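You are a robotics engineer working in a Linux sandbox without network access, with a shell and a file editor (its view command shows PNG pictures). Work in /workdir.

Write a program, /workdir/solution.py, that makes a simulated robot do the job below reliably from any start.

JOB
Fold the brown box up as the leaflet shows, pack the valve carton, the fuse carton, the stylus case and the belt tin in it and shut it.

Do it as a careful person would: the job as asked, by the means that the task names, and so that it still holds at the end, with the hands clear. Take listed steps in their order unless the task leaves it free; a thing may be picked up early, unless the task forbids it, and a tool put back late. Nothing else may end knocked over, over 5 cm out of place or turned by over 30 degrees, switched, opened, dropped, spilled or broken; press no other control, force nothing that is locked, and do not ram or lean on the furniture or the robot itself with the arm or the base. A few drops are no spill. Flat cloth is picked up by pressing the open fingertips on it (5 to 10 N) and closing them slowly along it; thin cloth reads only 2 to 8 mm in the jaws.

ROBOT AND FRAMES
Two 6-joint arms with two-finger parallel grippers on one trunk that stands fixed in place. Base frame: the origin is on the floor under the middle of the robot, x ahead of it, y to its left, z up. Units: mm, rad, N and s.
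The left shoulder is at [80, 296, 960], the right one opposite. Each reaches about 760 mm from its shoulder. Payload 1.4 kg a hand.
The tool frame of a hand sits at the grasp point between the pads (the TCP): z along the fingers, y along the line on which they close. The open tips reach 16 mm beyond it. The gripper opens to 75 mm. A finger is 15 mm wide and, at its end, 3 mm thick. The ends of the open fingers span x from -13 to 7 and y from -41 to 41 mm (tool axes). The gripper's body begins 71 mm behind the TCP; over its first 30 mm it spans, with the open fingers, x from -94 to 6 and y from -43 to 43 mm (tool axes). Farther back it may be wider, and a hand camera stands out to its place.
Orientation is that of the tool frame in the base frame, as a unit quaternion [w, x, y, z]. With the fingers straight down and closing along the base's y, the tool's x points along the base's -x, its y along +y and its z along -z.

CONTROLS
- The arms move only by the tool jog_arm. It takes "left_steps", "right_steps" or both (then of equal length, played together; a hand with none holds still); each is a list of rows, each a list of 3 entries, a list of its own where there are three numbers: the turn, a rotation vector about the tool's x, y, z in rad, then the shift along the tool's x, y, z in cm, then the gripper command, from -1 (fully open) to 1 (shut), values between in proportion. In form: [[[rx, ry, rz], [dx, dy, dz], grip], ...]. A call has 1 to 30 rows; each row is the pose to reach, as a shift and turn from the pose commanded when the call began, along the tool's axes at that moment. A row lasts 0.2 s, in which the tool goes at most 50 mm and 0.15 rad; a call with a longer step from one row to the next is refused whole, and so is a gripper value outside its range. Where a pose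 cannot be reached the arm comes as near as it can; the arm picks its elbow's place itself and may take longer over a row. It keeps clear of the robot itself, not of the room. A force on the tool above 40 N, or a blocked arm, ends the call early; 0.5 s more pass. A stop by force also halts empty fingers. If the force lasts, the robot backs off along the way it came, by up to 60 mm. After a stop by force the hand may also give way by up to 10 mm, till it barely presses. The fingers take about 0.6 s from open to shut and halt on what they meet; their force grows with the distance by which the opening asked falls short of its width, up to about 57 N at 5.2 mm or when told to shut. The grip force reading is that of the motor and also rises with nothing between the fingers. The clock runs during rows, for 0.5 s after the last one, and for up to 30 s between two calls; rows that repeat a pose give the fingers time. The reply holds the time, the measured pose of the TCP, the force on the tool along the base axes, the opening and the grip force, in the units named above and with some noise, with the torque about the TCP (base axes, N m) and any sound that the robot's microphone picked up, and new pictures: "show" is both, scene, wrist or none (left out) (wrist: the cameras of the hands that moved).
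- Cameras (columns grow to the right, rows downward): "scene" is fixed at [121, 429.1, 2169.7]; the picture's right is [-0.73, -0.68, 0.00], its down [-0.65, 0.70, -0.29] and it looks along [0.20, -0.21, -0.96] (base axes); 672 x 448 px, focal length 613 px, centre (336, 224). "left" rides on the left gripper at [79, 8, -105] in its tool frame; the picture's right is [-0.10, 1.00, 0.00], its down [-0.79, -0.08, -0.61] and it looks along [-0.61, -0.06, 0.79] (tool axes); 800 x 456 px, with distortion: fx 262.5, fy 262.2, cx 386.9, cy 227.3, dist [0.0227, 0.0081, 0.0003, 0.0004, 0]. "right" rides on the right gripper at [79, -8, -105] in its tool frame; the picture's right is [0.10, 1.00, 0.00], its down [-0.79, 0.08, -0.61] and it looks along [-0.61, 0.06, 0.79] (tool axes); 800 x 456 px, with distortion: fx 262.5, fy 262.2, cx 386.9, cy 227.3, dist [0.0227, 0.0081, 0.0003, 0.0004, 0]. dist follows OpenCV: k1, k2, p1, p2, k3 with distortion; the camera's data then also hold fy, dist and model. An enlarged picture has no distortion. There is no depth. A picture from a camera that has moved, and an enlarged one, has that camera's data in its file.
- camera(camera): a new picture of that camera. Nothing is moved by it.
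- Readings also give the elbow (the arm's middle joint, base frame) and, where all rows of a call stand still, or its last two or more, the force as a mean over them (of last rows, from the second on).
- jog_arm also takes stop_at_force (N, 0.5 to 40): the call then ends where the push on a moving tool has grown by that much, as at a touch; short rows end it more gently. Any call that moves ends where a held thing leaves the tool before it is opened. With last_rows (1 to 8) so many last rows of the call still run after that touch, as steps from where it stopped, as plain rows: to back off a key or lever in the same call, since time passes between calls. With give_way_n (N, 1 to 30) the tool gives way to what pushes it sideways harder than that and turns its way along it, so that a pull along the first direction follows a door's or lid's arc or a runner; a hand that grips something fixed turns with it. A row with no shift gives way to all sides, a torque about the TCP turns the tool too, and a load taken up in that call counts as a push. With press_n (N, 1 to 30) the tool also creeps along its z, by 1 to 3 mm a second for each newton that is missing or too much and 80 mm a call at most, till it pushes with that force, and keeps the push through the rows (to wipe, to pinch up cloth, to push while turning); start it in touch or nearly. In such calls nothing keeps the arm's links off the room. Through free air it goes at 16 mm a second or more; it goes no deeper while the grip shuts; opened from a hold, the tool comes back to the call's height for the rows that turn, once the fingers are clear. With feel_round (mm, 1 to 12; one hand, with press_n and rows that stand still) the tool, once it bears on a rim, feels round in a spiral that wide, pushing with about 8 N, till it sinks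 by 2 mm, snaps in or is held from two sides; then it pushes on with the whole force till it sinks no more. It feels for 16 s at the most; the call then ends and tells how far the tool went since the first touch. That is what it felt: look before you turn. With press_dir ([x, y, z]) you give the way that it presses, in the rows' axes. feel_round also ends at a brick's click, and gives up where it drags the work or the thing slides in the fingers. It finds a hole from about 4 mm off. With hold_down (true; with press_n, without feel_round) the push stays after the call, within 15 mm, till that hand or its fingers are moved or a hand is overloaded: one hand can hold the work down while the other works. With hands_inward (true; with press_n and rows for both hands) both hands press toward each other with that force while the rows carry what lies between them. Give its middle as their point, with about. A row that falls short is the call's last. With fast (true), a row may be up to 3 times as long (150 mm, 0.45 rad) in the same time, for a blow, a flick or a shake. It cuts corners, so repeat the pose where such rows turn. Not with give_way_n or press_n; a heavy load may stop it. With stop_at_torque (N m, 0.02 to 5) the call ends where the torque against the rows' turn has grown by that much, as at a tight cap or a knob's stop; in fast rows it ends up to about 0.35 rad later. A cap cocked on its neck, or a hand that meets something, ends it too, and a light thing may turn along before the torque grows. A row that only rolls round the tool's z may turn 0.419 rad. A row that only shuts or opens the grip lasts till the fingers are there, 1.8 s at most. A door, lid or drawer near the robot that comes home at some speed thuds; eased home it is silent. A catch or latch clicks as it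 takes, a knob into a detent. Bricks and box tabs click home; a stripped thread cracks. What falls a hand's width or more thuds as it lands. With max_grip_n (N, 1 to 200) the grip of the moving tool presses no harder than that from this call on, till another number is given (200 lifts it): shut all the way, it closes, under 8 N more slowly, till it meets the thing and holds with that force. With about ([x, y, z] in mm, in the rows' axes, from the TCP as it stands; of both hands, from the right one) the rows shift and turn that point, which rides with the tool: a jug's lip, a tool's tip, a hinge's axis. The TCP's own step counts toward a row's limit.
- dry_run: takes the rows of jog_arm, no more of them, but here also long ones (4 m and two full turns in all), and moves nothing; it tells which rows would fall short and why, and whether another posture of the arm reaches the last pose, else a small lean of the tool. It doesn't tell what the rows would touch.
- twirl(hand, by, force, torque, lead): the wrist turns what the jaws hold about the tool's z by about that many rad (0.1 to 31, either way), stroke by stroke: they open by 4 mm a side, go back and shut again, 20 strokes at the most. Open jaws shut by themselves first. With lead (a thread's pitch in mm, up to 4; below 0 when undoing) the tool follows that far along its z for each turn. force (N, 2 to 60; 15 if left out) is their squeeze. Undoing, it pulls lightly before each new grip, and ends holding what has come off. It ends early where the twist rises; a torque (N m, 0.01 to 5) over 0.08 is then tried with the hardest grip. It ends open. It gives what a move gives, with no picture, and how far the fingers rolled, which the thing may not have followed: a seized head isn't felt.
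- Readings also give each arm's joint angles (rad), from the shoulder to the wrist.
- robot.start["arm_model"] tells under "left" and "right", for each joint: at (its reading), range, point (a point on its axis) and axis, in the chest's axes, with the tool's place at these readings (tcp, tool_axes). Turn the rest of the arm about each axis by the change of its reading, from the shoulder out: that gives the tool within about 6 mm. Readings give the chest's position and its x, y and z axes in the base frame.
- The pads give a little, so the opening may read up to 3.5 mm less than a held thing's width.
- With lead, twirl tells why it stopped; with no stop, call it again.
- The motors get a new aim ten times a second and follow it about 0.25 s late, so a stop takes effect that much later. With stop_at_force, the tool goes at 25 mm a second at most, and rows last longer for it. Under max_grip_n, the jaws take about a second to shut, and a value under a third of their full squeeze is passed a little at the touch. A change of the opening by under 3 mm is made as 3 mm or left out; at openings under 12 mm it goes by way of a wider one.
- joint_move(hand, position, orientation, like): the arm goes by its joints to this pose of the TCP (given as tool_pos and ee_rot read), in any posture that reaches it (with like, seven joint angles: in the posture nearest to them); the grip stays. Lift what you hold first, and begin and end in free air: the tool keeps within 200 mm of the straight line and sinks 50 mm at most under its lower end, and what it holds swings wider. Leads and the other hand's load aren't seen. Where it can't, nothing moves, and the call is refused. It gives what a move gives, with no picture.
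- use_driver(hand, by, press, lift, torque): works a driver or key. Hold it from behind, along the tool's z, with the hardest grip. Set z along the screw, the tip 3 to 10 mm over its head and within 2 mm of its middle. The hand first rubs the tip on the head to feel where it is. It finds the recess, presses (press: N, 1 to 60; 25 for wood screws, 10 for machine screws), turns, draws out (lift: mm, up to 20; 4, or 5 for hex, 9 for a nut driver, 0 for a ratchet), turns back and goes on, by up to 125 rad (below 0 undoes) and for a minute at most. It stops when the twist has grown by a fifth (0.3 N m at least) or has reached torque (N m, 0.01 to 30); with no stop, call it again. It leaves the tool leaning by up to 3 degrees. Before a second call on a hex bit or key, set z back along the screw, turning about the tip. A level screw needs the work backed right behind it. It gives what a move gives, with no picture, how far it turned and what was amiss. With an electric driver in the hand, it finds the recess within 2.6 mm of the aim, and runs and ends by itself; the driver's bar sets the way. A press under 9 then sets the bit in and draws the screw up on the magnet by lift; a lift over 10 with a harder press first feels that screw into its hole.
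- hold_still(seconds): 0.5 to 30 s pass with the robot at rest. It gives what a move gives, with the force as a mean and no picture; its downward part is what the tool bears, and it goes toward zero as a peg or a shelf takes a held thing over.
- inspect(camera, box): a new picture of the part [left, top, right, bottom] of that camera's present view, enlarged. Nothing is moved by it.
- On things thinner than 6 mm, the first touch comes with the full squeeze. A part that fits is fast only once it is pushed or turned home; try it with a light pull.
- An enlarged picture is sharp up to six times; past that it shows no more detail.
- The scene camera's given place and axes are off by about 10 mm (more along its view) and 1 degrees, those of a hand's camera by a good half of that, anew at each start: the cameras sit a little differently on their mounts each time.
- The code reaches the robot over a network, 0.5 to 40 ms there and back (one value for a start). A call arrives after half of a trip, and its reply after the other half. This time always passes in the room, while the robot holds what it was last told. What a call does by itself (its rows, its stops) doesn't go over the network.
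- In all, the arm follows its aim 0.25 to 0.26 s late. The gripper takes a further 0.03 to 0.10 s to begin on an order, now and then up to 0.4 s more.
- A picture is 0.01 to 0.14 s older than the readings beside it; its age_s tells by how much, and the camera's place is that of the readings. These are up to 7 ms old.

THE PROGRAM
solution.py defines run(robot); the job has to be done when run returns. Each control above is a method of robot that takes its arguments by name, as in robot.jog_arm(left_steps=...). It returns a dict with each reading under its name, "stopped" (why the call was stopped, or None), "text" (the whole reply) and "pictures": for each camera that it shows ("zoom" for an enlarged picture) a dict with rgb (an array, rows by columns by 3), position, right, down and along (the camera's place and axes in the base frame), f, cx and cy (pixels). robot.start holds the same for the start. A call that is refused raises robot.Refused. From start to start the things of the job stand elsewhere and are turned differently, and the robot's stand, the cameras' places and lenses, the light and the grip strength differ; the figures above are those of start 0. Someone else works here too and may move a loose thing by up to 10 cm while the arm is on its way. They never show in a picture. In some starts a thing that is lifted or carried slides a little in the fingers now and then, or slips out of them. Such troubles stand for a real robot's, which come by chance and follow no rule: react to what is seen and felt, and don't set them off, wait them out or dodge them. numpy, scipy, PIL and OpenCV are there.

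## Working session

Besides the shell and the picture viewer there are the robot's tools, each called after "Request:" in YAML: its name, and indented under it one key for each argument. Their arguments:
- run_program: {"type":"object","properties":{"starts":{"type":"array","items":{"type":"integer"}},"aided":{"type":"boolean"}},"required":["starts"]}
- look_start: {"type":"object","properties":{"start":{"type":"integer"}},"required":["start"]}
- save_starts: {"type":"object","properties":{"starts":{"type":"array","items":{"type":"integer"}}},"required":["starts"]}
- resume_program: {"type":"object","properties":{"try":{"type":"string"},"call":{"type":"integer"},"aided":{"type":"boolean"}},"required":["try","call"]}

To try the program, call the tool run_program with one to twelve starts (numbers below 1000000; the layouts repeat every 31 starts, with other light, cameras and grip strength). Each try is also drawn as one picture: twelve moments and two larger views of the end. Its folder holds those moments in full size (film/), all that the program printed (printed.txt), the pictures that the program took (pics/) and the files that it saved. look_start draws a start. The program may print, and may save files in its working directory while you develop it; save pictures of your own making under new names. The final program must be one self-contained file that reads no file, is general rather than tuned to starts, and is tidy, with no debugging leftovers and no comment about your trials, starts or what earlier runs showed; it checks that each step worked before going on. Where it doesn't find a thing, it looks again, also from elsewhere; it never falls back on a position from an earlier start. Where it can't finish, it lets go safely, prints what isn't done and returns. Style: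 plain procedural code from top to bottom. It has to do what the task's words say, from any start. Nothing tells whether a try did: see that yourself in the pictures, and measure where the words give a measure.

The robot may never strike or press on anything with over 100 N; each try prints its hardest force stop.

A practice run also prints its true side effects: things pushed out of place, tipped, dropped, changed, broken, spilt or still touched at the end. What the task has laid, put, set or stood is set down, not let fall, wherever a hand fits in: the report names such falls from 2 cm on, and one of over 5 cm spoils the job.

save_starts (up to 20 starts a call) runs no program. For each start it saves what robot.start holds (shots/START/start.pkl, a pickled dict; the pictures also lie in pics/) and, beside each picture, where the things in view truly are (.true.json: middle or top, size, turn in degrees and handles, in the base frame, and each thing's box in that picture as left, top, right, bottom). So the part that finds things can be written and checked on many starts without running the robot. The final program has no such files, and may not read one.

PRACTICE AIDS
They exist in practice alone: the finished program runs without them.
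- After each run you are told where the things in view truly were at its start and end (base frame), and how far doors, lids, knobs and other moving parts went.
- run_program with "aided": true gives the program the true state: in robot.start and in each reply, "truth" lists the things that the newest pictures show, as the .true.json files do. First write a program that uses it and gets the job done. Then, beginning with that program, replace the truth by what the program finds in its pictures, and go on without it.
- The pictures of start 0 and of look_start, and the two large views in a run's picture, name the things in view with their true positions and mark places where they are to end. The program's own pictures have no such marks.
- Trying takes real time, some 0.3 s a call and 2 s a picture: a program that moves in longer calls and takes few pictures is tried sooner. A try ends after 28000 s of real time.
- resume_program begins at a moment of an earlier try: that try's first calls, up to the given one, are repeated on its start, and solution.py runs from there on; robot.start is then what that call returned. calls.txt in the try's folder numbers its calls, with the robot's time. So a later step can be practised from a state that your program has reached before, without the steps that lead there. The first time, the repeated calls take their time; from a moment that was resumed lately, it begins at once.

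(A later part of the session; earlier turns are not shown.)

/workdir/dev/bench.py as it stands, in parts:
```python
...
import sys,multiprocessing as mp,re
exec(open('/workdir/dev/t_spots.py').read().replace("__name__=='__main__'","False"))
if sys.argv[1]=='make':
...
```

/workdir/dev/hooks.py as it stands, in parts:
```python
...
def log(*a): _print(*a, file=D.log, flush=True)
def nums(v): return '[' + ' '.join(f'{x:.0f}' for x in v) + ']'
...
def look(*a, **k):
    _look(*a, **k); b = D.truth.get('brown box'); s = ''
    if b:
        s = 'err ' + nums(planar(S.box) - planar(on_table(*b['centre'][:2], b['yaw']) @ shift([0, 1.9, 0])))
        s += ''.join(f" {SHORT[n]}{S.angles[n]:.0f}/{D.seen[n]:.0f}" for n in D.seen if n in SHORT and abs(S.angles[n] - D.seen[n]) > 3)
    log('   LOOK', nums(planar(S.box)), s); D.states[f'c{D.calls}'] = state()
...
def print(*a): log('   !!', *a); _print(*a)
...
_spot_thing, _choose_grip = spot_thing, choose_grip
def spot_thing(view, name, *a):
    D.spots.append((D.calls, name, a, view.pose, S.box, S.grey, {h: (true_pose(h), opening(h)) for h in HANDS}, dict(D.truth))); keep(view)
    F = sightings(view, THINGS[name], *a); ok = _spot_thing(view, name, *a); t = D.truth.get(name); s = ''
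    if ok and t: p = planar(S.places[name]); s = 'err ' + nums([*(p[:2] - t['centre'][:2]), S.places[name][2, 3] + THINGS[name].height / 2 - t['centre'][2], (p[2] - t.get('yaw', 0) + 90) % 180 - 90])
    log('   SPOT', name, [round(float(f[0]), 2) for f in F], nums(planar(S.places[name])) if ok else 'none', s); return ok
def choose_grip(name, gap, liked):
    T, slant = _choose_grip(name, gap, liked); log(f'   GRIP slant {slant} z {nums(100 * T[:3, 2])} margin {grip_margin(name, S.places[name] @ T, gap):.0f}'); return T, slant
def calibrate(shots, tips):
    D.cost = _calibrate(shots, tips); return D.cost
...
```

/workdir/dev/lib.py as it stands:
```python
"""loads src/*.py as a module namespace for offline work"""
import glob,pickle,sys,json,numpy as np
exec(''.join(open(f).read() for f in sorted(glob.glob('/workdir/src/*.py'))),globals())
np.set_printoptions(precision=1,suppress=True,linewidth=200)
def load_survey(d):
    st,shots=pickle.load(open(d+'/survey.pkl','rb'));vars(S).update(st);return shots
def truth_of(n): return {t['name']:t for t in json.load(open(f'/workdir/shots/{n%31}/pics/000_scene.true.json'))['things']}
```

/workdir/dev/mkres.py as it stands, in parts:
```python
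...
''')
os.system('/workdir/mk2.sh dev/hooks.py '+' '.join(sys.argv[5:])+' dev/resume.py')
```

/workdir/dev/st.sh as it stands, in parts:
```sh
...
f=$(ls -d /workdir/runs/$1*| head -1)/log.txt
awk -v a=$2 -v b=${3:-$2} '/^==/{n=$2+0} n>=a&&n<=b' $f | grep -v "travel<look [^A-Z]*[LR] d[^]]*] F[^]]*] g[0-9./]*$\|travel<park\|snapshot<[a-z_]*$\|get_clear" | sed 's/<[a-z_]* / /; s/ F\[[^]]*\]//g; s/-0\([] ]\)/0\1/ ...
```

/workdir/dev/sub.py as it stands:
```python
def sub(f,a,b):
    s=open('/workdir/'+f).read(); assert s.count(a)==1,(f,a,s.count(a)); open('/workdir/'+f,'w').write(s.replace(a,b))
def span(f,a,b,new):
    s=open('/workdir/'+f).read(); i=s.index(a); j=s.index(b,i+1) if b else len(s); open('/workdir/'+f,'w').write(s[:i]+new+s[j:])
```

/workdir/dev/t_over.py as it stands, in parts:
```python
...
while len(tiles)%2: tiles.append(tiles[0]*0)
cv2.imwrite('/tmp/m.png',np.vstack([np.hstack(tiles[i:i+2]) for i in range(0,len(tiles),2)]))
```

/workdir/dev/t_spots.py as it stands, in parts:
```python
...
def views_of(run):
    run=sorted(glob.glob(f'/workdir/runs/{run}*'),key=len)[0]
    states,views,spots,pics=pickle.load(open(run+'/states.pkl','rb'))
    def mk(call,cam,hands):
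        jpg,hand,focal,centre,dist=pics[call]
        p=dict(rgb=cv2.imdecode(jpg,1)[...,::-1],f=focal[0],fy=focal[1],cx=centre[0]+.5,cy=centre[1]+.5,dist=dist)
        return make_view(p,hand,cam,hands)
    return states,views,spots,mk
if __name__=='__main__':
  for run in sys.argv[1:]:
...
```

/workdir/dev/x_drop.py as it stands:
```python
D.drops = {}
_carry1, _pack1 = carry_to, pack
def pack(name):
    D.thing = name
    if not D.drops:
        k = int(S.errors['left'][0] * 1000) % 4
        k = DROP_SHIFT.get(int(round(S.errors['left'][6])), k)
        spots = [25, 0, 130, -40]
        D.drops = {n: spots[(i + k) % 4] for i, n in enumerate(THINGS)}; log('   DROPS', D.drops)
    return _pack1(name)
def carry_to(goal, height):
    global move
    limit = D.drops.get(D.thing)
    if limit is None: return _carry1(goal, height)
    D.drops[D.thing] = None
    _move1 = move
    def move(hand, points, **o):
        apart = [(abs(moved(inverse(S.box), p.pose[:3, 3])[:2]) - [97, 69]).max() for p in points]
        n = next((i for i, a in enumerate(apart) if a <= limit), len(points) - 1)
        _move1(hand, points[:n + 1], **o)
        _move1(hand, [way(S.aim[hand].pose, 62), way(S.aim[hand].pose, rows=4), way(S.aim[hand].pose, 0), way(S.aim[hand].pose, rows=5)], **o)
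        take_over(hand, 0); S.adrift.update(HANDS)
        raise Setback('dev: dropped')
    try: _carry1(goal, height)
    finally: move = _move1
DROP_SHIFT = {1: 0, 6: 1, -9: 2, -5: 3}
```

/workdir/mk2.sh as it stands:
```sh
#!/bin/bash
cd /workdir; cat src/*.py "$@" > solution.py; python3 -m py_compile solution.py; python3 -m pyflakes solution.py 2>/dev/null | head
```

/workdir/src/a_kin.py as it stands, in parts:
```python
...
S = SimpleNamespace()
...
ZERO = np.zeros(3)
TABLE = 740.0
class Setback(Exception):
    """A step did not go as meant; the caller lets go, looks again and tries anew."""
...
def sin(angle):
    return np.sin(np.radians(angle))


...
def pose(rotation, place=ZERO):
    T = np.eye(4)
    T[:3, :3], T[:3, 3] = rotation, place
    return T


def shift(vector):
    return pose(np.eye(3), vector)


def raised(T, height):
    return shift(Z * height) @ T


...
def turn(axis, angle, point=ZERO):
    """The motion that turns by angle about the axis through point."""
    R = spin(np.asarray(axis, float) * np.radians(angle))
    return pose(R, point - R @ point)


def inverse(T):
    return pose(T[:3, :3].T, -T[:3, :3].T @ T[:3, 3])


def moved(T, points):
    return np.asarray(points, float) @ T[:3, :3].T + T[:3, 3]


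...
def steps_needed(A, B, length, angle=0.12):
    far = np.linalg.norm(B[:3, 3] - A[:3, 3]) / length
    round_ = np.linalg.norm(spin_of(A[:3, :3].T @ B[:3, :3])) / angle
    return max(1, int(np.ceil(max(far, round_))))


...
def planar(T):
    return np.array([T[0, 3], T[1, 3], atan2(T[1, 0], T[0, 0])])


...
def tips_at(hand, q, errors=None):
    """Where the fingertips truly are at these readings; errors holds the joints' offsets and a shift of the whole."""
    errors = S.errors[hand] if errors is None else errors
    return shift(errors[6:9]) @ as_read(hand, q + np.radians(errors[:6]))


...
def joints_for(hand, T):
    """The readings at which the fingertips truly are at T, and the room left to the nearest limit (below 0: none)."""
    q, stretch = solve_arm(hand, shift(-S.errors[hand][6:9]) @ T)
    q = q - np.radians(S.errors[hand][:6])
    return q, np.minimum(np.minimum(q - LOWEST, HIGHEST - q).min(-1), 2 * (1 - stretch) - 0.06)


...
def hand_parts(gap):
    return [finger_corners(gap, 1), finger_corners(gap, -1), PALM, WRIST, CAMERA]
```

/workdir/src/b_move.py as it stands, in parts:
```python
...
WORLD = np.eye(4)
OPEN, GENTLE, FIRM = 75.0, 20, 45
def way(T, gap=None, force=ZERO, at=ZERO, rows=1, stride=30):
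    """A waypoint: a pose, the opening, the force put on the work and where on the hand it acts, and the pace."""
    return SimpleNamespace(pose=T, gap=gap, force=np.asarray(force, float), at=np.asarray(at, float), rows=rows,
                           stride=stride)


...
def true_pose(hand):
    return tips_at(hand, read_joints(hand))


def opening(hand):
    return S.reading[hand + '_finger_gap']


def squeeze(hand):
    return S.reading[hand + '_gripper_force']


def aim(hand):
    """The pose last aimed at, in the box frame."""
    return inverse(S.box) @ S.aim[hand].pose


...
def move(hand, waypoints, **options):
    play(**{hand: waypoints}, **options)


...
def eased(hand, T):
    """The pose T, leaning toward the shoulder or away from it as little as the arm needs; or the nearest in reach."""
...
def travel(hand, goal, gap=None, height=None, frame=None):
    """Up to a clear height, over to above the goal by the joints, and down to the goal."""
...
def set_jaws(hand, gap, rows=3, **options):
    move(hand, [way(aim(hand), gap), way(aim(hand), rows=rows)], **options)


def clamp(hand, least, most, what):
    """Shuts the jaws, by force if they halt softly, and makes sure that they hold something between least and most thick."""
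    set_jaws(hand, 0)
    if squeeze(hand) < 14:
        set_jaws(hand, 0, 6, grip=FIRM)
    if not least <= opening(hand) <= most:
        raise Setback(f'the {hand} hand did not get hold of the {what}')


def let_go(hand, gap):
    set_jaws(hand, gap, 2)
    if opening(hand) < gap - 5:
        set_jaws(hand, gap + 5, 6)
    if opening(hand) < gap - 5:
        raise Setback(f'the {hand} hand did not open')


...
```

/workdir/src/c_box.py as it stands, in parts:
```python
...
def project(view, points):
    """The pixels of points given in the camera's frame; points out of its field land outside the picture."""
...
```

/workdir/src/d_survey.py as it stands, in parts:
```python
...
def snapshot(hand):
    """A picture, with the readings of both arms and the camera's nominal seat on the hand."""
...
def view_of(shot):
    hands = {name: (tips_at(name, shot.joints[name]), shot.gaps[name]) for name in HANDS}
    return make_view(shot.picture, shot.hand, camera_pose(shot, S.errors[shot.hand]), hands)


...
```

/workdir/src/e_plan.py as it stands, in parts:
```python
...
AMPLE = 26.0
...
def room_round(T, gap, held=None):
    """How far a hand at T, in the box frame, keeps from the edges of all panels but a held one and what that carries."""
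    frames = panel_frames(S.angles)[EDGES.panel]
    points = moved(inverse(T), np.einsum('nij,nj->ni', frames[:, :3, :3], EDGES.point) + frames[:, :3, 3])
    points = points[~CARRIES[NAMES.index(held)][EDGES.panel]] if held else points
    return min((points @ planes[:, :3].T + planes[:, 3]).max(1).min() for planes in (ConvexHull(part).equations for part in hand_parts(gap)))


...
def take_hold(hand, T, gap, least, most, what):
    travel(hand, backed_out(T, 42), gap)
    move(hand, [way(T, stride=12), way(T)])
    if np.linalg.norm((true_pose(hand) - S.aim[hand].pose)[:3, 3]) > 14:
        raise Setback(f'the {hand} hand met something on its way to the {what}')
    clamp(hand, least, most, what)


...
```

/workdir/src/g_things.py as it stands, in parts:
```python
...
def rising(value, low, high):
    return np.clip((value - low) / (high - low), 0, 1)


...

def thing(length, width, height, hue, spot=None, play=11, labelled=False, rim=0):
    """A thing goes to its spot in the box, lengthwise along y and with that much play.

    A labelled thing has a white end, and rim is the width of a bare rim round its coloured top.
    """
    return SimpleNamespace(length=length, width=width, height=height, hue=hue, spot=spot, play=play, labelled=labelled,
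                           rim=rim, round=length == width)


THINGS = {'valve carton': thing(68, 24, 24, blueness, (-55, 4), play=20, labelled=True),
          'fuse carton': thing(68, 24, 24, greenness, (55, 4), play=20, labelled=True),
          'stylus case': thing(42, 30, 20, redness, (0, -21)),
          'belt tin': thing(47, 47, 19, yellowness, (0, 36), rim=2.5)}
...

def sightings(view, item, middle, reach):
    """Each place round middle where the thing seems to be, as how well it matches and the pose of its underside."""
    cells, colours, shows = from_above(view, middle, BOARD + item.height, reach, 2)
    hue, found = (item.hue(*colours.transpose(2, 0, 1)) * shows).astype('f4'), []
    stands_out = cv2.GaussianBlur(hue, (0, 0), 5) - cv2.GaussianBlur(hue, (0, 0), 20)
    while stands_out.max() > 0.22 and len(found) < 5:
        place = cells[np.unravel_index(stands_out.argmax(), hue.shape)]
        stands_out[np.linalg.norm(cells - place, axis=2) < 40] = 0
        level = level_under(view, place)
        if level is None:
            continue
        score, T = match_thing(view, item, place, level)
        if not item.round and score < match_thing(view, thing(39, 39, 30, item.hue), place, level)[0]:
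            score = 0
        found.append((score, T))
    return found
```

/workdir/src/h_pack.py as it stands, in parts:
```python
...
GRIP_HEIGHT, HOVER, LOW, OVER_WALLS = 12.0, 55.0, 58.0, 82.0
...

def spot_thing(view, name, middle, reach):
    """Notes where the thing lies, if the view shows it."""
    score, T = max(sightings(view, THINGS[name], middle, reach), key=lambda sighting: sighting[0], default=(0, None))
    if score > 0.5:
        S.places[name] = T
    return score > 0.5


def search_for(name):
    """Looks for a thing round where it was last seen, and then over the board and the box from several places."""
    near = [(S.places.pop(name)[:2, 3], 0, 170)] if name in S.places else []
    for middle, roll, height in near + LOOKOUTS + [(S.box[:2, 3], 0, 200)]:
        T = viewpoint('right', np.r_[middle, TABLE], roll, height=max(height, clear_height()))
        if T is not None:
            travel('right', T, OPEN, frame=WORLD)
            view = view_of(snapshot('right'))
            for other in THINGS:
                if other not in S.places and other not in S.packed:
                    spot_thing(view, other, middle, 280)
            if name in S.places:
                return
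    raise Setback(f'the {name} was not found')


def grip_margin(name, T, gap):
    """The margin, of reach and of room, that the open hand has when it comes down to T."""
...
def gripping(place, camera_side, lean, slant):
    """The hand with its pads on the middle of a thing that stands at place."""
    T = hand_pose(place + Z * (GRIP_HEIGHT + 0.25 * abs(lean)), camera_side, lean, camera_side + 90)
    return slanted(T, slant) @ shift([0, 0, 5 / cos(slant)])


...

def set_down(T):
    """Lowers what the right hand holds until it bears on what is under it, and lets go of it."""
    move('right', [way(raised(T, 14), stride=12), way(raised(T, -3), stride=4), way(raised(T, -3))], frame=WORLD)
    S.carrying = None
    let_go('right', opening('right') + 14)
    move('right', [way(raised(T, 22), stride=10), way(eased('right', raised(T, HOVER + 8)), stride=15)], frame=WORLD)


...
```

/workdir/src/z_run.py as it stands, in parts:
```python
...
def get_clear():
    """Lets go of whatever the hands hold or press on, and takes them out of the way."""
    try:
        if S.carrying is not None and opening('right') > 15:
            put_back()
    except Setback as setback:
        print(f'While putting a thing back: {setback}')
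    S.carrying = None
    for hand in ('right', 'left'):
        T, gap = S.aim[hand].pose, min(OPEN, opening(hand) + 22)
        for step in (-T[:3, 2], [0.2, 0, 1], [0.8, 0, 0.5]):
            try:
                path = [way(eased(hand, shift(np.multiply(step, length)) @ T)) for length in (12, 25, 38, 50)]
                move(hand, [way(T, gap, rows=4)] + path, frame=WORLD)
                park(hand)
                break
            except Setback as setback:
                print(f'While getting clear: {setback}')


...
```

Request:
resume_program:
  try: "108_start593691"
  call: 358
  aided: true

```text
start 593691: the program ran to its end; ended at 1487 s after 194 calls; force stops 0; side effects: sp fuses was dropped, not set down; fuse carton was let fall 6 cm into its place; picture: runs/109_start593691/film.png
truly, at the start (base frame, mm): brown box middle [431.0, 222.0, 741.0], turned -14.0 degrees; valve carton middle [328.0, -103.0, 762.0], turned -89.0 degrees; brown box inside top [431.0, 224.0, 743.0], turned -14.0 degrees; fuse carton middle [395.0, -134.0, 762.0], turned -104.0 degrees; stylus case middle [468.0, -105.0, 760.0], turned -83.0 degrees; belt tin middle [540.0, -142.0, 759.0], turned -95.0 degrees; brown box left front ear middle [290.0, 160.0, 741.0], turned to -0.0 degrees (shut 90.0, open 0.0); brown box wall top middle [400.0, 105.0, 741.0], turned to -0.0 degrees (shut 90.0, open 0.0); brown box inner wall middle [394.0, 79.0, 741.0], turned to -0.0 degrees (shut 90.0, open 0.0); brown box front wall middle [407.0, 132.0, 741.0], turned to -0.0 degrees (shut 90.0, open 0.0); brown box left side middle [314.0, 252.0, 741.0], turned to 0.0 degrees (shut 90.0, open 0.0); putty tin middle [520.0, -375.0, 757.0], turned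 -100.0 degrees; brown box right front ear middle [524.0, 100.0, 741.0], turned to -0.0 degrees (shut 90.0, open 0.0); brown box left back ear middle [337.0, 342.0, 741.0], turned to 0.0 degrees (shut 90.0, open 0.0); brown box back wall middle [454.0, 312.0, 741.0], turned to -0.0 degrees (shut 90.0, open 0.0); brown box right side middle [547.0, 192.0, 741.0], turned to 0.0 degrees (shut 90.0, open 0.0)
truly, at the end (base frame, mm): brown box middle [347.0, 117.0, 741.0], turned -9.0 degrees; valve carton middle [305.0, 123.0, 755.0], turned -93.0 degrees; brown box inside top [347.0, 119.0, 743.0], turned -9.0 degrees; fuse carton middle [431.0, 120.0, 755.0], turned 81.0 degrees; stylus case middle [468.0, -105.0, 760.0], turned -83.0 degrees; belt tin middle [540.0, -142.0, 759.0], turned -95.0 degrees; brown box wall top middle [337.0, 52.0, 790.0], turned to 89.3 degrees (shut 90.0, open 0.0); brown box left back ear middle [289.0, 197.0, 766.0], turned to 81.3 degrees (shut 90.0, open 0.0); brown box left side middle [251.0, 132.0, 766.0], turned to 89.1 degrees (shut 90.0, open 0.0); brown box left lid wing middle [282.0, 287.0, 813.0], turned to 94.1 degrees (shut 90.0, open 0.0); brown box inner wall middle [338.0, 56.0, 766.0], turned to 89.9 degrees (shut 90.0, open 0.0); brown box lid middle [373.0, 281.0, 797.0], turned to 11.9 degrees (shut 90.0, open 0.0); brown box back wall middle [361.0, 207.0, 751.0], turned to 23.0 degrees (shut 90.0, open 0.0); brown box left front ear middle [270.0, 62.0, 766.0], turned to 89.6 degrees (shut 90.0, open 0.0); brown box front wall middle [336.0, 49.0, 766.0], turned to 89.4 degrees (shut 90.0, open 0.0); brown box right back ear middle [427.0, 175.0, 766.0], turned to 81.2 degrees (shut 90.0, open 0.0)
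truly, parts that move: brown box left front ear turns from 90 (shut) to 0 (open) degrees: -0 at the start, -2.8 to 139.9 on the way, 89.6 at the end; brown box wall top turns from 90 (shut) to 0 (open) degrees: -0 at the start, -0.2 to 97.8 on the way, 89.3 at the end; brown box inner wall turns from 90 (shut) to 0 (open) degrees: -0 at the start, -0 to 104.5 on the way, 89.9 at the end; brown box front wall turns from 90 (shut) to 0 (open) degrees: -0 at the start, -2.5 to 91.3 on the way, 89.4 at the end; brown box left side turns from 90 (shut) to 0 (open) degrees: 0 at the start, 0 to 137.1 on the way, 89.1 at the end; brown box right front ear turns from 90 (shut) to 0 (open) degrees: -0 at the start, -3.2 to 140 on the way, 89.6 at the end; brown box left back ear turns from 90 (shut) to 0 (open) degrees: 0 at the start, -2.8 to 139.3 on the way, 81.3 at the end; brown box back wall turns from 90 (shut) to 0 (open) degrees: -0 at the start, -0.8 to 84 on the way, 23 at the end
While trying to pack the valve carton: dev: dropped
While trying to pack the fuse carton: dev: dropped
While trying to pack the fuse carton: the box was not made out from above it
While trying to pack the fuse carton: the box was not made out from above it
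While trying to pack the fuse carton: the box was not made out from above it
While trying to pack the fuse carton: the box was not made out from above it
While trying to pack the fuse carton: the box was not made out from above it
While trying to pack the fuse carton: the box was not made out from above it
While trying to pack the fuse carton: the box was not made out from above it
enough tries
11:47 real 1090s cpu 135s
```

Request:
resume_program:
  try: "108_start79585"
  call: 383
  aided: true

```text
start 79585: the program ran to its end; ended at 1574 s after 254 calls; force stops 0; side effects: sp stylus was dropped, not set down; sp belt was dropped, not set down; stylus case was let fall 6 cm into its place; belt tin was let fall 5 cm into its place; picture: runs/110_start79585/film.png
truly, at the start (base frame, mm): brown box middle [425.0, 156.0, 741.0], turned -23.0 degrees; valve carton middle [550.0, -174.0, 762.0], turned 110.0 degrees; brown box inside top [426.0, 157.0, 743.0], turned -23.0 degrees; fuse carton middle [476.0, -167.0, 762.0], turned 95.0 degrees; stylus case middle [416.0, -217.0, 760.0], turned 116.0 degrees; belt tin middle [336.0, -206.0, 759.0], turned 104.0 degrees; brown box left front ear middle [277.0, 117.0, 741.0], turned to -0.0 degrees (shut 90.0, open 0.0); brown box inner wall middle [366.0, 20.0, 741.0], turned to -0.0 degrees (shut 90.0, open 0.0); brown box wall top middle [377.0, 45.0, 741.0], turned to -0.0 degrees (shut 90.0, open 0.0); brown box front wall middle [388.0, 70.0, 741.0], turned to -0.0 degrees (shut 90.0, open 0.0); brown box left side middle [314.0, 204.0, 741.0], turned to 0.0 degrees (shut 90.0, open 0.0); order board middle [436.0, -192.0, 745.0], turned 104.0 degrees; brown box left back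 ear middle [351.0, 289.0, 741.0], turned to 0.0 degrees (shut 90.0, open 0.0); brown box right front ear middle [498.0, 21.0, 741.0], turned to -0.0 degrees (shut 90.0, open 0.0); brown box back wall middle [462.0, 241.0, 741.0], turned to -0.0 degrees (shut 90.0, open 0.0); brown box right side middle [536.0, 108.0, 741.0], turned to 0.0 degrees (shut 90.0, open 0.0)
truly, at the end (base frame, mm): brown box middle [373.0, 51.0, 741.0], turned -12.0 degrees; valve carton middle [318.0, 55.0, 755.0], turned -103.0 degrees; brown box inside top [374.0, 53.0, 743.0], turned -12.0 degrees; fuse carton middle [427.0, 43.0, 755.0], turned -103.0 degrees; stylus case middle [369.0, 33.0, 753.0], turned -103.0 degrees; belt tin middle [369.0, -77.0, 749.0], turned 165.0 degrees; brown box left lid wing middle [315.0, 215.0, 822.0], turned to 93.8 degrees (shut 90.0, open 0.0); brown box wall top middle [360.0, -14.0, 790.0], turned to 89.9 degrees (shut 90.0, open 0.0); brown box lid flap middle [416.0, 250.0, 870.0], turned to 54.0 degrees (shut 90.0, open 0.0); brown box left back ear middle [319.0, 133.0, 766.0], turned to 83.0 degrees (shut 90.0, open 0.0); brown box lid middle [406.0, 206.0, 807.0], turned to 14.9 degrees (shut 90.0, open 0.0); brown box left side middle [279.0, 71.0, 766.0], turned to 89.3 degrees (shut 90.0, open 0.0); brown box inner wall middle [360.0, -10.0, 766.0], turned to 89.2 degrees (shut 90.0, open 0.0); brown box back wall middle [392.0, 139.0, 753.0], turned to 27.7 degrees (shut 90.0, open 0.0); brown box left front ear middle [293.0, 0.0, 766.0], turned to 89.6 degrees (shut 90.0, open 0.0); brown box right lid wing middle [493.0, 178.0, 822.0], turned to 93.3 degrees (shut 90.0, open 0.0)
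truly, parts that move: brown box left front ear turns from 90 (shut) to 0 (open) degrees: -0 at the start, -2.5 to 140 on the way, 89.6 at the end; brown box inner wall turns from 90 (shut) to 0 (open) degrees: -0 at the start, -0 to 106.4 on the way, 89.2 at the end; brown box wall top turns from 90 (shut) to 0 (open) degrees: -0 at the start, -0.1 to 98.3 on the way, 89.9 at the end; brown box front wall turns from 90 (shut) to 0 (open) degrees: -0 at the start, -4.5 to 91.3 on the way, 89.4 at the end; brown box left side turns from 90 (shut) to 0 (open) degrees: 0 at the start, 0 to 136.9 on the way, 89.3 at the end; brown box left back ear turns from 90 (shut) to 0 (open) degrees: 0 at the start, -2.6 to 139.6 on the way, 83 at the end; brown box right front ear turns from 90 (shut) to 0 (open) degrees: -0 at the start, -3.2 to 139.9 on the way, 89.6 at the end; brown box back wall turns from 90 (shut) to 0 (open) degrees: -0 at the start, -0.8 to 84.1 on the way, 27.7 at the end
While trying to pack the valve carton: dev: dropped
While trying to pack the fuse carton: dev: dropped
While trying to pack the stylus case: dev: dropped
While trying to pack the belt tin: dev: dropped
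While trying to pack the belt tin: the belt tin was not found
While trying to pack the belt tin: the belt tin was not found
While trying to pack the belt tin: the belt tin was not found
While trying to pack the belt tin: the belt tin was not found
While trying to pack the belt tin: the belt tin was not found
While trying to pack the belt tin: the belt tin was not found
While trying to pack the belt tin: the belt tin was not found
enough tries
11:33 12:31 13:29 real 1077s cpu 76s
```

```bash
cd /workdir; awk '/^== 12/,0' runs/109_start593691/log.txt | grep -v "snapshot\|travel<\(look\|park\)\|get_clear\|anchor" | sed 's/<[a-z_]* / /; s/ F\[[^]]*\]//; s/-0\([] ]\)/0\1/g' | cut -c1-110 | sed -n 12,30p; awk '/^== 13/,/^== 14/' runs/110_start79585/log.txt | grep "stylus" | sed 's/<[a-z_]* / /; s/ F\[[^]]*\]//' | cut -c1-100 | tail -8;  grep "SPOT belt" runs/110_start79585/log.txt | tail -7; grep -B3 "not made out from" runs/109_start593691/log.txt | grep snapshot | head -2;  grep -B1 "SPOT belt" runs/110_start79585/log.txt | grep snapshot | tail -7 | cut -c1-5 | tr '\n' ' '
```

```text
   LOOK [361 98 5] err [1 -7 0] WT80/89 IW99/90
   PLAN [361 98 5] margin 26 worth -5 
#421 travel R d[4 1 1] g74.6/0
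   SPOT fuse carton [0.62, 0.13, 0.0, -0.13, 0.09] [432 116 90] err [-4 -11 0 2]
   SPOT stylus case [0.95, 0.0] [463 -113 96] err [-5 -8 0 -1]
   SPOT belt tin [1.0, 0.03, 0.09, -0.1, 0.03] [536 -147 0] err [-4 -5 0 -85]
   GRIP slant 38 z [62 14 -78] margin 3
#423 travel R d[4 2 3] g74.6/0
   SPOT fuse carton [0.62, 0.37] [435 128 88] err [-1 1 0 0]
#425 pick_up R d[-1 -1 -3] g45.8/0
#426 set_jaws R d[-1 -1 -5] g26.6/16 brown[351 115 754 -2 7] valve[298 123 774 -91 7] fuse[436 128 757 88 172]
#427 carry_to R d[-2 -5 -4] g26.6/16 brown[331 78 814 5 11] valve[276 82 824 -84 11] fuse[412 104 828 95 169]
   fit match 0.27 support 21 doubt 0.9 {}
   fit match 0.12 support 7 doubt 2.8 {}
   !! While trying to pack the fuse carton: the box was not made out from above it
#429 carry_to R d[3 -1 -3] g26.6/16 brown[351 116 831 -2 7] valve[299 124 851 -91 7] fuse[436 130 834 88 172]
#430 set_down R d[-1 -1 -2] g26.6/16 brown[349 115 755 -2 8] valve[297 123 775 -91 8] fuse[434 128 757 88 171]
#431 set_jaws R d[-1 -1 -2] g40.6/0 brown[350 117 741 -3 0] valve[297 124 755 -91 0] fuse[433 128 755 87 180] 
#432 set_down R d[0 -1 -1] g40.6/0
   !! While trying to pack the stylus case: dev: dropped
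   SPOT stylus case [0.76, 0.0] [368 22 78] err [0 -9 -0 0]
   SPOT stylus case [0.91] [369 26 76] err [1 -5 -0 -2]
#468 set_jaws R d[-2 -2 -4] g29.6/22 stylus[367 32 753 -105 0]
#469 carry_to R d[-2 -2 -2] g29.6/22 stylus[366 30 826 -102 0]
#471 pack R d[-1 1 0] g29.6/22 stylus[370 34 828 -103 0]
#472 set_down R d[-2 -1 -1] g29.6/22 stylus[369 33 753 -103 0]
   SPOT stylus case [0.88] [370 28 76] err [1 -5 -0 -1]
   SPOT belt tin [0.46, 0.07, -0.25, -0.29, -0.33] none 
   SPOT belt tin [] none 
   SPOT belt tin [0.08, 0.44, -0.12, 0.29, -0.41] none 
   SPOT belt tin [0.47, -0.02, -0.36, -0.3, -0.06] none 
   SPOT belt tin [-0.18, -0.25, -0.05, -0.36, -0.18] none 
   SPOT belt tin [] none 
   SPOT belt tin [] none 
#428 snapshot<pack
#447 snapshot<pack
#619  #621  #623  #625  #627  #629  #631  
```

```bash
cd /workdir; grep "belt\[" runs/110_start79585/log.txt | tail -2 | cut -c1-150; cat > /tmp/t.py <<'E'
import sys
exec(open('/workdir/dev/t_spots.py').read().replace("__name__=='__main__'","False"))
states,views,spots,mk=views_of('110_start79585');tiles=[]
for call,name,a,cam,box,grey,hands,truth in spots:
    if call in (619,623,625) and name=='belt tin':
        v=mk(call,cam,hands);S.box,S.grey=box,grey
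        c=project(v,moved(inverse(cam),np.array([369,-77,755.]))).astype(int)
        im=cv2.copyMakeBorder(v.rgb.astype('u1')[...,::-1],60,60,60,60,0)[c[1]:c[1]+120,c[0]:c[0]+120]
        tiles.append(cv2.resize(im,None,fx=2.5,fy=2.5,interpolation=cv2.INTER_CUBIC));print(call,[(round(float(s),2),T[:3,3].round()) for s,T in sightings(v,THINGS[name],*a)][:2])
cv2.imwrite('/tmp/m.png',np.hstack(tiles))
E
python3 /tmp/t.py
```

```text
#481 carry_to<carry_to R d[-0 -0 -2] F[-5 -6 -0] g45.6/19 belt[388 -47 824 -178 5]
#482 carry_to<carry_to R d[-2 1 -1] F[0 0 0] g0.0/39 belt[369 -77 749 165 180]
619 [(0.45, array([417.,  15., 743.])), (0.07, array([ 618., -391.,  750.]))]
623 [(0.12, array([ 640., -375.,  750.])), (0.43, array([414.,  15., 743.]))]
625 [(0.48, array([ 693., -457.,  750.])), (-0.06, array([ 625., -389.,  750.]))]
```

View /tmp/m.png

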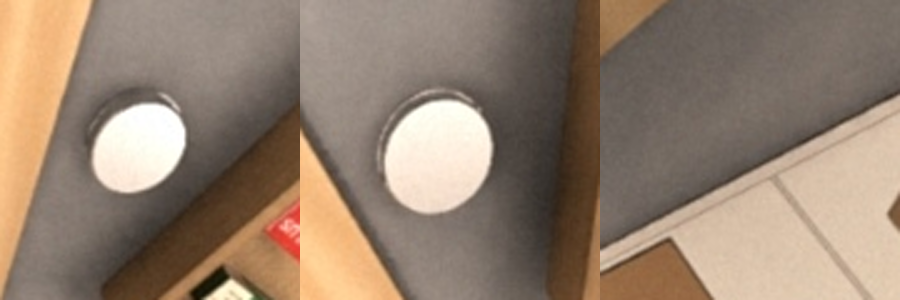

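```bash
cd /workdir; cat > /tmp/e.py <<'E'
exec(open('/workdir/dev/sub.py').read())
# room between the jaws counts too
sub('src/e_plan.py', '''    return min((points @ planes[:, :3].T + planes[:, 3]).max(1).min() for planes in (ConvexHull(part).equations for part in hand_parts(gap)))
''', '''    one, other, *body = hand_parts(gap)
    hulls = [ConvexHull(part).equations for part in [np.vstack([one, other]), *body]]
    return min((points @ planes[:, :3].T + planes[:, 3]).max(1).min() for planes in hulls)
''')
sub('src/e_plan.py', '''    if np.linalg.norm((true_pose(hand) - S.aim[hand].pose)[:3, 3]) > 14:
        raise Setback(f'the {hand} hand met something on its way to the {what}')
    clamp(hand, least, most, what)
''', '''    clamp(hand, least, most, what)
''')
sub('src/b_move.py', '''    set_jaws(hand, 0)
    if squeeze(hand) < 14:''', '''    if np.linalg.norm((true_pose(hand) - S.aim[hand].pose)[:3, 3]) > 14:
        raise Setback(f'the {hand} hand met something on its way to the {what}')
    set_jaws(hand, 0)
    if squeeze(hand) < 14:''')
# a tin that lies upside down
sub('src/g_things.py', '''def thing(length''', '''def whiteness(r, g, b):
    """Told against most of what is in view; this is how labels and the bare underside of a tin look."""
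    palest = np.min([r, g, b], 0)
    usual = np.median(palest[palest > 0.07]) if (palest > 0.07).any() else 1
    return rising(palest / np.max([r, g, b], 0), 0.62, 0.75) * rising(palest / usual, 1.25, 1.5)


def thing(length''')
sub('src/g_things.py', '''def sightings(view, item, middle, reach):
    """Each place round middle where the thing seems to be, as''', '''def sightings(view, item, middle, reach, look_of):
    """Each place round middle that stands out by that look, as''')
sub('src/g_things.py', "(item.hue(*colours.transpose(2, 0, 1)) * shows)", "(look_of(*colours.transpose(2, 0, 1)) * shows)")
span('src/h_pack.py', "def spot_thing(", "def search_for", '''def spot_thing(view, name, middle, reach):
    """Notes where the thing lies, if the view shows it."""
    item, taken = THINGS[name], [(S.box @ T)[:2, 3] for T in S.packed.values()]
    for look_of in (item.hue, whiteness) if item.round else (item.hue,):
        for score, T in sorted(sightings(view, item, middle, reach, look_of), key=lambda sighting: -sighting[0]):
            if score > 0.54 and all(np.linalg.norm(T[:2, 3] - place) > 28 for place in taken):
                S.places[name] = T
                return True
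    return False


''')
span('src/h_pack.py', "def choose_grip(", "def set_down", '''def choose_grip(name, liked):
    """The best grip, in the thing's frame: across it, or by its ends where its sides are shut in; a failed one counts less."""
    item, best = THINGS[name], SimpleNamespace(worth=-np.inf)
    kinds = [(item.width, range(0, 360, 30 if item.round else 180), 0)] + [(item.length, (90, 270), 45)] * (not item.round)
    for (span, sides, extra), lean, slant in product(kinds, (0, -10, 10, -20, 20), (0, 14, 28, 38, 48, -12)):
        gap, cost = min(OPEN, span + 22), extra + 0.8 * abs(lean) + 0.25 * abs(slant - liked) + 8 * (abs(slant - liked) > 15)
        for side in sides:
            if best.worth < AMPLE - cost and span / 2 * sin(abs(lean)) + 0.25 * abs(lean) < item.height - 12:
                T = gripping(ZERO, side, lean, slant)
                margin = grip_margin(name, S.places[name] @ T, gap)
                failures = sum(steps_needed(S.places[name] @ T, failed, 25, 0.2) == 1 for failed in S.failed_grips)
                worth = margin - cost - 50 * (margin < 1) - 12 * failures
                if worth > best.worth:
                    best = SimpleNamespace(worth=worth, margin=margin, pose=T, slant=slant, span=span, gap=gap)
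    if best.margin < -5:
        raise Setback(f'the {name} lies where the hand cannot take it')
    return best


def set_aside(name, T):
    """Moves a thing that the hand holds by its ends at T a little to where the fingers can get to its sides."""
    place, gap = S.places[name], THINGS[name].width + 22
    step = max((shift(side * 24 * place[:3, 1]) for side in (-1, 1)), key=lambda step: max(
        grip_margin(name, step @ place @ gripping(ZERO, side, 0, slant), gap) for side in (0, 180) for slant in (0, 28)))
    move('right', [way(raised(T, 14), stride=8)], frame=WORLD)
    set_down(step @ T)
    S.places[name] = step @ place


def pick_up(name, liked):
    """Hovers over the thing until a picture shows it right under the hand, and takes it; gives the hand's slant."""
    item = THINGS[name]
    for _ in range(7):
        if name not in S.places:
            search_for(name)
        before, grip = S.places[name], choose_grip(name, liked)
        travel('right', eased('right', raised(before @ grip.pose, HOVER + 1.6 * max(0, grip.slant - 20))), OPEN, 85, WORLD)
        if not spot_thing(view_of(snapshot('right')), name, before[:2, 3], 130):
            S.failed_grips.append(before @ grip.pose)
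            search_for(name)
            continue
        x, y, yaw = planar(inverse(before) @ S.places[name])
        yaw = 0 if item.round else (yaw + 90) % 180 - 90
        if np.hypot(x, y) < 14 and abs(yaw) < 15:
            T = raised(before @ shift([x, y, 0]) @ turn(Z, yaw) @ grip.pose, S.places[name][2, 3] - before[2, 3])
            S.failed_grips.append(T)
            move('right', [way(raised(T, 35), grip.gap, stride=12), way(raised(T, 24), rows=3), way(T, stride=8), way(T)], frame=WORLD)
            S.carrying = T
            clamp('right', grip.span - 5, grip.span + 1.5, name)
            S.failed_grips.clear()
            if grip.span == item.width:
                return grip.slant
            set_aside(name, T)
    raise Setback(f'the {name} was not where it had been seen')


def off_walls(T):
    """How far outside the box's walls a pose lies."""
    return (abs(moved(inverse(S.box), T[:3, 3])[:2]) - [97, 69]).max()


def carry_to(goal, height):
    """Takes what the right hand holds to above goal: low, at that height only near the box, and in over its front wall."""
    def lifted(T):
        return eased('right', raised(T, TABLE + np.interp(off_walls(T), [60, 110], [height, LOW]) - T[2, 3]))

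    stations = [S.aim['right'].pose, goal]
    if off_walls(stations[0]) > 40 and off_walls(goal) < 0:
        x, y, _ = moved(inverse(S.box), goal[:3, 3])
        stations.insert(1, shift(S.box[:3, :3] @ [-0.6 * x, -100 - y, 0]) @ goal)
    path = [lifted(stations[0])]
    for station in stations[1:]:
        first, last = (joints_for('right', T)[0] for T in (path[-1], lifted(station)))
        count = int(abs(last - first).max() / 0.09) + 1
        path += [lifted(tips_at('right', first + (last - first) * k / count)) for k in range(1, count + 1)]
    move('right', [way(path[0], stride=12)] + [way(T, stride=22) for T in path[1:]] + [way(path[-1])], frame=WORLD)


''')
sub('src/h_pack.py', "let_go('right', opening('right') + 14)", "let_go('right', min(OPEN, opening('right') + 14))")
sub('src/z_run.py', "if S.carrying is not None and opening('right') > 15:", "if S.carrying is not None and opening('right') > 15 and squeeze('right') > 8:")
sub('dev/hooks.py', "F = sightings(view, THINGS[name], *a); ok", "F = sightings(view, THINGS[name], *a, THINGS[name].hue); ok")
span('dev/hooks.py', "def choose_grip(", "def calibrate", '''def choose_grip(name, liked):
    g = _choose_grip(name, liked); log(f'   GRIP span {g.span} slant {g.slant} z {nums(100 * g.pose[:3, 2])} margin {g.margin:.0f}'); return g
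''')
E
python3 /tmp/e.py; sed -n 1,22p src/a_kin.py; grep -n "clamp(" src/*.py | cut -c1-140
```

```text
"""Folds a flat mailer box, packs four things in it and shuts it.

Lengths are in mm, forces in N, and angles in degrees except for the arms' joints. The pose of a hand is that of the
middle between its fingertips. The box frame lies on the table under the middle of the box's floor, with +y toward the
lid and +x toward the side called right.
"""
import re
from types import SimpleNamespace

import cv2
import numpy as np
from scipy.optimize import least_squares
from scipy.spatial import ConvexHull
from scipy.spatial.transform import Rotation

S = SimpleNamespace()
X, Y, Z = np.eye(3)
ZERO = np.zeros(3)
TABLE = 740.0


class Setback(Exception):
src/b_move.py:190:def clamp(hand, least, most, what):
src/e_plan.py:201:    clamp(hand, least, most, what)
src/f_fold.py:140:    clamp('left', 1, 5, name)
src/h_pack.py:105:            clamp('right', grip.span - 5, grip.span + 1.5, name)
```

```bash
cd /workdir; cat > /tmp/e.py <<'E'
exec(open('/workdir/dev/sub.py').read())
sub('src/a_kin.py', "import re\n", "import re\nfrom itertools import product\n")
sub('src/z_run.py', "if S.carrying is not None and opening('right') > 15 and squeeze('right') > 8:", "if S.carrying is not None and opening('right') > 15 and S.aim['right'].pose[2, 3] > S.carrying[2, 3] + 6:")
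E
python3 /tmp/e.py; python3 - <<'E'
import pickle
for r in ('109_start593691','110_start79585'):
    print(list(pickle.load(open(f'/workdir/runs/{r}/states.pkl','rb'))[0])[:14])
E
grep -n "DROPS\|dropped" runs/110_start79585/log.txt | tail -1; awk '/^== 14/,0' runs/110_start79585/log.txt | grep -m1 -B3 LOOK | cut -c1-60; tail -2 runs/109_start593691/calls.txt
```

```text
[11, 'c374', 12, 'c419', 'c438', 'c457', 'c476', 'c495', 'c514', 'c533', 'c552']
[11, 'c399', 12, 'c431', 13, 'c461', 14, 'c490', 'c511', 'c532', 'c553', 'c574', 'c595', 'c616']
156:   !! While trying to pack the belt tin: dev: dropped
#489 travel<look_from L d[-1 0 -2] F[-2 -0 -1] g74.9/0
#490 snapshot<look_from
   fit match 0.84 support 159 doubt 0.2 {}
   LOOK [375 43 -12] err [2 -10 -0] IW99/90 WT80/89 FL59/54
551 1487.1 s jog_arm
552 1487.2 s camera
```

```bash
cd /workdir; sed -i 's/^DROP_SHIFT.*/DROP_SHIFT = {1: None, 6: None, -9: 2, -5: 3}/; s/D.drops = {n: spots\[(i + k) % 4\] for/D.drops = {n: None if k is None else spots[(i + k) % 4] for/' dev/x_drop.py; python3 dev/mkres.py 109_start593691@12:419,110_start79585@14:490,108_start830443,108_start518767 11 16 8 dev/x_drop.py; python3 -c "import solution"
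```

```text
resume 109_start593691 call 419
resume 110_start79585 call 490
resume 108_start830443 call 388
resume 108_start518767 call 369
```

Request:
resume_program:
  try: "109_start593691"
  call: 419
  aided: true

```text
start 593691: the program ran to its end; ended at 2500 s after 454 calls; force stops 0; side effects: none; picture: runs/111_start593691/film.png
truly, at the start (base frame, mm): brown box middle [431.0, 222.0, 741.0], turned -14.0 degrees; valve carton middle [328.0, -103.0, 762.0], turned -89.0 degrees; brown box inside top [431.0, 224.0, 743.0], turned -14.0 degrees; fuse carton middle [395.0, -134.0, 762.0], turned -104.0 degrees; stylus case middle [468.0, -105.0, 760.0], turned -83.0 degrees; belt tin middle [540.0, -142.0, 759.0], turned -95.0 degrees; brown box left front ear middle [290.0, 160.0, 741.0], turned to -0.0 degrees (shut 90.0, open 0.0); brown box wall top middle [400.0, 105.0, 741.0], turned to -0.0 degrees (shut 90.0, open 0.0); brown box inner wall middle [394.0, 79.0, 741.0], turned to -0.0 degrees (shut 90.0, open 0.0); brown box front wall middle [407.0, 132.0, 741.0], turned to -0.0 degrees (shut 90.0, open 0.0); brown box left side middle [314.0, 252.0, 741.0], turned to 0.0 degrees (shut 90.0, open 0.0); putty tin middle [520.0, -375.0, 757.0], turned -100.0 degrees; brown box right front ear middle [524.0, 100.0, 741.0], turned to -0.0 degrees (shut 90.0, open 0.0); brown box left back ear middle [337.0, 342.0, 741.0], turned to 0.0 degrees (shut 90.0, open 0.0); brown box back wall middle [454.0, 312.0, 741.0], turned to -0.0 degrees (shut 90.0, open 0.0); brown box right side middle [547.0, 192.0, 741.0], turned to 0.0 degrees (shut 90.0, open 0.0)
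truly, at the end (base frame, mm): brown box middle [366.0, 47.0, 741.0], turned -9.0 degrees; valve carton middle [308.0, 39.0, 755.0], turned -90.0 degrees; brown box inside top [366.0, 49.0, 743.0], turned -9.0 degrees; fuse carton middle [417.0, 20.0, 755.0], turned 71.0 degrees; stylus case middle [362.0, 35.0, 753.0], turned -100.0 degrees; belt tin middle [371.0, 87.0, 752.0], turned 46.0 degrees; brown box left lid wing middle [287.0, 126.0, 821.0], turned to 95.0 degrees (shut 90.0, open 0.0); putty tin middle [520.0, -375.0, 757.0], turned -100.0 degrees; brown box lid middle [379.0, 129.0, 826.0], turned to 81.2 degrees (shut 90.0, open 0.0); brown box lid flap middle [372.0, 84.0, 888.0], turned to 55.1 degrees (shut 90.0, open 0.0); brown box left back ear middle [306.0, 117.0, 766.0], turned to 104.2 degrees (shut 90.0, open 0.0); brown box back wall middle [380.0, 135.0, 755.0], turned to 33.0 degrees (shut 90.0, open 0.0); brown box left side middle [270.0, 63.0, 766.0], turned to 89.1 degrees (shut 90.0, open 0.0); order board middle [442.0, -123.0, 745.0], turned -95.0 degrees; brown box right lid wing middle [465.0, 97.0, 821.0], turned to 96.7 degrees (shut 90.0, open 0.0); record brush middle [615.0, -375.0, 759.0], turned -8.0 degrees
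truly, parts that move: brown box left front ear turns from 90 (shut) to 0 (open) degrees: -0 at the start, -0 to 90.9 on the way, 89.6 at the end; brown box wall top turns from 90 (shut) to 0 (open) degrees: -0 at the start, -0 to 90.1 on the way, 89.2 at the end; brown box inner wall turns from 90 (shut) to 0 (open) degrees: -0 at the start, -0 to 90.7 on the way, 90 at the end; brown box front wall turns from 90 (shut) to 0 (open) degrees: -0 at the start, -0 to 90.6 on the way, 89.4 at the end; brown box left side turns from 90 (shut) to 0 (open) degrees: 0 at the start, 0 to 89.2 on the way, 89.1 at the end; brown box right front ear turns from 90 (shut) to 0 (open) degrees: -0 at the start, -0 to 89.6 on the way, 89.6 at the end; brown box left back ear turns from 90 (shut) to 0 (open) degrees: 0 at the start, 0 to 172 on the way, 104.2 at the end; brown box back wall turns from 90 (shut) to 0 (open) degrees: -0 at the start, -0 to 56.5 on the way, 33 at the end
While trying to pack the fuse carton: the right hand did not get hold of the fuse carton
While trying to pack the fuse carton: the right hand did not get hold of the fuse carton
Not done: shut the lid; press the lid and the tabs home.
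12:51 13:12 14:14 15:373 FAILED real 1228s cpu 234s
```

Request:
resume_program:
  try: "110_start79585"
  call: 490
  aided: true

```text
start 79585: the program ran to its end; ended at 1394 s after 38 calls; force stops 0; side effects: sp stylus was dropped, not set down; stylus case was let fall 6 cm into its place; picture: runs/112_start79585/film.png
truly, at the start (base frame, mm): brown box middle [425.0, 156.0, 741.0], turned -23.0 degrees; valve carton middle [550.0, -174.0, 762.0], turned 110.0 degrees; brown box inside top [426.0, 157.0, 743.0], turned -23.0 degrees; fuse carton middle [476.0, -167.0, 762.0], turned 95.0 degrees; stylus case middle [416.0, -217.0, 760.0], turned 116.0 degrees; belt tin middle [336.0, -206.0, 759.0], turned 104.0 degrees; brown box left front ear middle [277.0, 117.0, 741.0], turned to -0.0 degrees (shut 90.0, open 0.0); brown box inner wall middle [366.0, 20.0, 741.0], turned to -0.0 degrees (shut 90.0, open 0.0); brown box wall top middle [377.0, 45.0, 741.0], turned to -0.0 degrees (shut 90.0, open 0.0); brown box front wall middle [388.0, 70.0, 741.0], turned to -0.0 degrees (shut 90.0, open 0.0); brown box left side middle [314.0, 204.0, 741.0], turned to 0.0 degrees (shut 90.0, open 0.0); order board middle [436.0, -192.0, 745.0], turned 104.0 degrees; brown box left back ear middle [351.0, 289.0, 741.0], turned to 0.0 degrees (shut 90.0, open 0.0); brown box right front ear middle [498.0, 21.0, 741.0], turned to -0.0 degrees (shut 90.0, open 0.0); brown box back wall middle [462.0, 241.0, 741.0], turned to -0.0 degrees (shut 90.0, open 0.0); brown box right side middle [536.0, 108.0, 741.0], turned to 0.0 degrees (shut 90.0, open 0.0)
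truly, at the end (base frame, mm): brown box middle [369.0, 41.0, 741.0], turned -13.0 degrees; brown box inside top [370.0, 43.0, 743.0], turned -13.0 degrees; putty tin middle [520.0, -425.0, 757.0], turned -100.0 degrees; order board middle [436.0, -192.0, 745.0], turned 104.0 degrees; brown box left back ear middle [317.0, 121.0, 766.0], turned to 89.4 degrees (shut 90.0, open 0.0); brown box back wall middle [386.0, 109.0, 766.0], turned to 87.5 degrees (shut 90.0, open 0.0); brown box left lid wing middle [282.0, 67.0, 768.0], turned to 93.3 degrees (shut 90.0, open 0.0); brown box left side middle [275.0, 63.0, 766.0], turned to 89.7 degrees (shut 90.0, open 0.0); record brush middle [615.0, -425.0, 759.0], turned -8.0 degrees; brown box lid middle [371.0, 48.0, 786.0], turned to 95.2 degrees (shut 90.0, open 0.0); brown box wall top middle [354.0, -23.0, 790.0], turned to 90.5 degrees (shut 90.0, open 0.0)
truly, parts that move: brown box left front ear turns from 90 (shut) to 0 (open) degrees: -0 at the start, -0 to 90.2 on the way, 89.6 at the end; brown box inner wall turns from 90 (shut) to 0 (open) degrees: -0 at the start, -0 to 89.5 on the way, 88.8 at the end; brown box wall top turns from 90 (shut) to 0 (open) degrees: -0 at the start, -0 to 91.2 on the way, 90.5 at the end; brown box front wall turns from 90 (shut) to 0 (open) degrees: -0 at the start, -0 to 90.6 on the way, 89.4 at the end; brown box left side turns from 90 (shut) to 0 (open) degrees: 0 at the start, 0 to 89.7 on the way, 89.7 at the end; brown box left back ear turns from 90 (shut) to 0 (open) degrees: 0 at the start, 0 to 90 on the way, 89.4 at the end; brown box right front ear turns from 90 (shut) to 0 (open) degrees: -0 at the start, -0 to -0 on the way, -0 at the end; brown box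 back wall turns from 90 (shut) to 0 (open) degrees: -0 at the start, -0 to 90.5 on the way, 87.5 at the end
14:16 15:15 16:6 real 211s cpu 17s
```

Request:
resume_program:
  try: "108_start830443"
  call: 388
  aided: true

```text
start 830443: the program ran to its end; ended at 1419 s after 184 calls; force stops 0; side effects: fuse carton was let fall 5 cm into its place; picture: runs/113_start830443/film.png
truly, at the start (base frame, mm): brown box middle [505.0, 92.0, 741.0], turned 29.0 degrees; valve carton middle [640.0, -262.0, 762.0], turned 95.0 degrees; brown box inside top [504.0, 94.0, 743.0], turned 29.0 degrees; fuse carton middle [571.0, -235.0, 762.0], turned 80.0 degrees; stylus case middle [500.0, -268.0, 760.0], turned 101.0 degrees; belt tin middle [426.0, -237.0, 759.0], turned 89.0 degrees; brown box left back ear middle [354.0, 116.0, 741.0], turned to 0.0 degrees (shut 90.0, open 0.0); brown box left side middle [399.0, 35.0, 741.0], turned to 0.0 degrees (shut 90.0, open 0.0); brown box left lid wing middle [320.0, 202.0, 741.0], turned to 0.0 degrees (shut 90.0, open 0.0); order board middle [526.0, -249.0, 745.0], turned 89.0 degrees; brown box left front ear middle [444.0, -49.0, 741.0], turned to -0.0 degrees (shut 90.0, open 0.0); brown box back wall middle [460.0, 174.0, 741.0], turned to -0.0 degrees (shut 90.0, open 0.0); brown box lid middle [418.0, 252.0, 741.0], turned to -0.0 degrees (shut 90.0, open 0.0); brown box lid flap middle [378.0, 325.0, 741.0], turned to 0.0 degrees (shut 90.0, open 0.0); brown box front wall middle [549.0, 10.0, 741.0], turned to -0.0 degrees (shut 90.0, open 0.0); putty tin middle [570.0, -425.0, 757.0], turned -100.0 degrees
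truly, at the end (base frame, mm): brown box middle [398.0, 99.0, 741.0], turned 3.0 degrees; brown box inside top [398.0, 101.0, 743.0], turned 3.0 degrees; brown box left back ear middle [325.0, 161.0, 766.0], turned to 89.4 degrees (shut 90.0, open 0.0); brown box back wall middle [394.0, 169.0, 766.0], turned to 87.6 degrees (shut 90.0, open 0.0); brown box left lid wing middle [308.0, 99.0, 768.0], turned to 95.5 degrees (shut 90.0, open 0.0); brown box left side middle [302.0, 94.0, 766.0], turned to 89.8 degrees (shut 90.0, open 0.0); putty tin middle [570.0, -425.0, 757.0], turned -100.0 degrees; brown box lid middle [398.0, 106.0, 786.0], turned to 95.2 degrees (shut 90.0, open 0.0); order board middle [526.0, -249.0, 745.0], turned 89.0 degrees; brown box left front ear middle [334.0, 30.0, 766.0], turned to 89.6 degrees (shut 90.0, open 0.0); brown box right side middle [495.0, 105.0, 766.0], turned to 89.8 degrees (shut 90.0, open 0.0)
truly, parts that move: brown box left back ear turns from 90 (shut) to 0 (open) degrees: 0 at the start, -1.8 to 139.8 on the way, 89.4 at the end; brown box left side turns from 90 (shut) to 0 (open) degrees: 0 at the start, 0 to 135.9 on the way, 89.8 at the end; brown box left lid wing turns from 90 (shut) to 0 (open) degrees: 0 at the start, 0 to 172 on the way, 95.5 at the end; brown box left front ear turns from 90 (shut) to 0 (open) degrees: -0 at the start, -1.7 to 139.8 on the way, 89.6 at the end; brown box back wall turns from 90 (shut) to 0 (open) degrees: -0 at the start, -0.9 to 90.5 on the way, 87.6 at the end; brown box lid turns from 90 (shut) to 0 (open) degrees: -0 at the start, -0.3 to 95.3 on the way, 95.2 at the end; brown box lid flap turns from 90 (shut) to 0 (open) degrees: 0 at the start, 0 to 120.7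 on the way, 84.4 at the end; brown box front wall turns from 90 (shut) to 0 (open) degrees: -0 at the start, -5.6 to 91.4 on the way, 89.4 at the end
While trying to pack the valve carton: dev: dropped
While trying to pack the fuse carton: dev: dropped
While trying to pack the stylus case: dev: dropped
While trying to pack the belt tin: dev: dropped
11:33 12:31 13:53 14:45 15:15 16:6 real 930s cpu 75s
```

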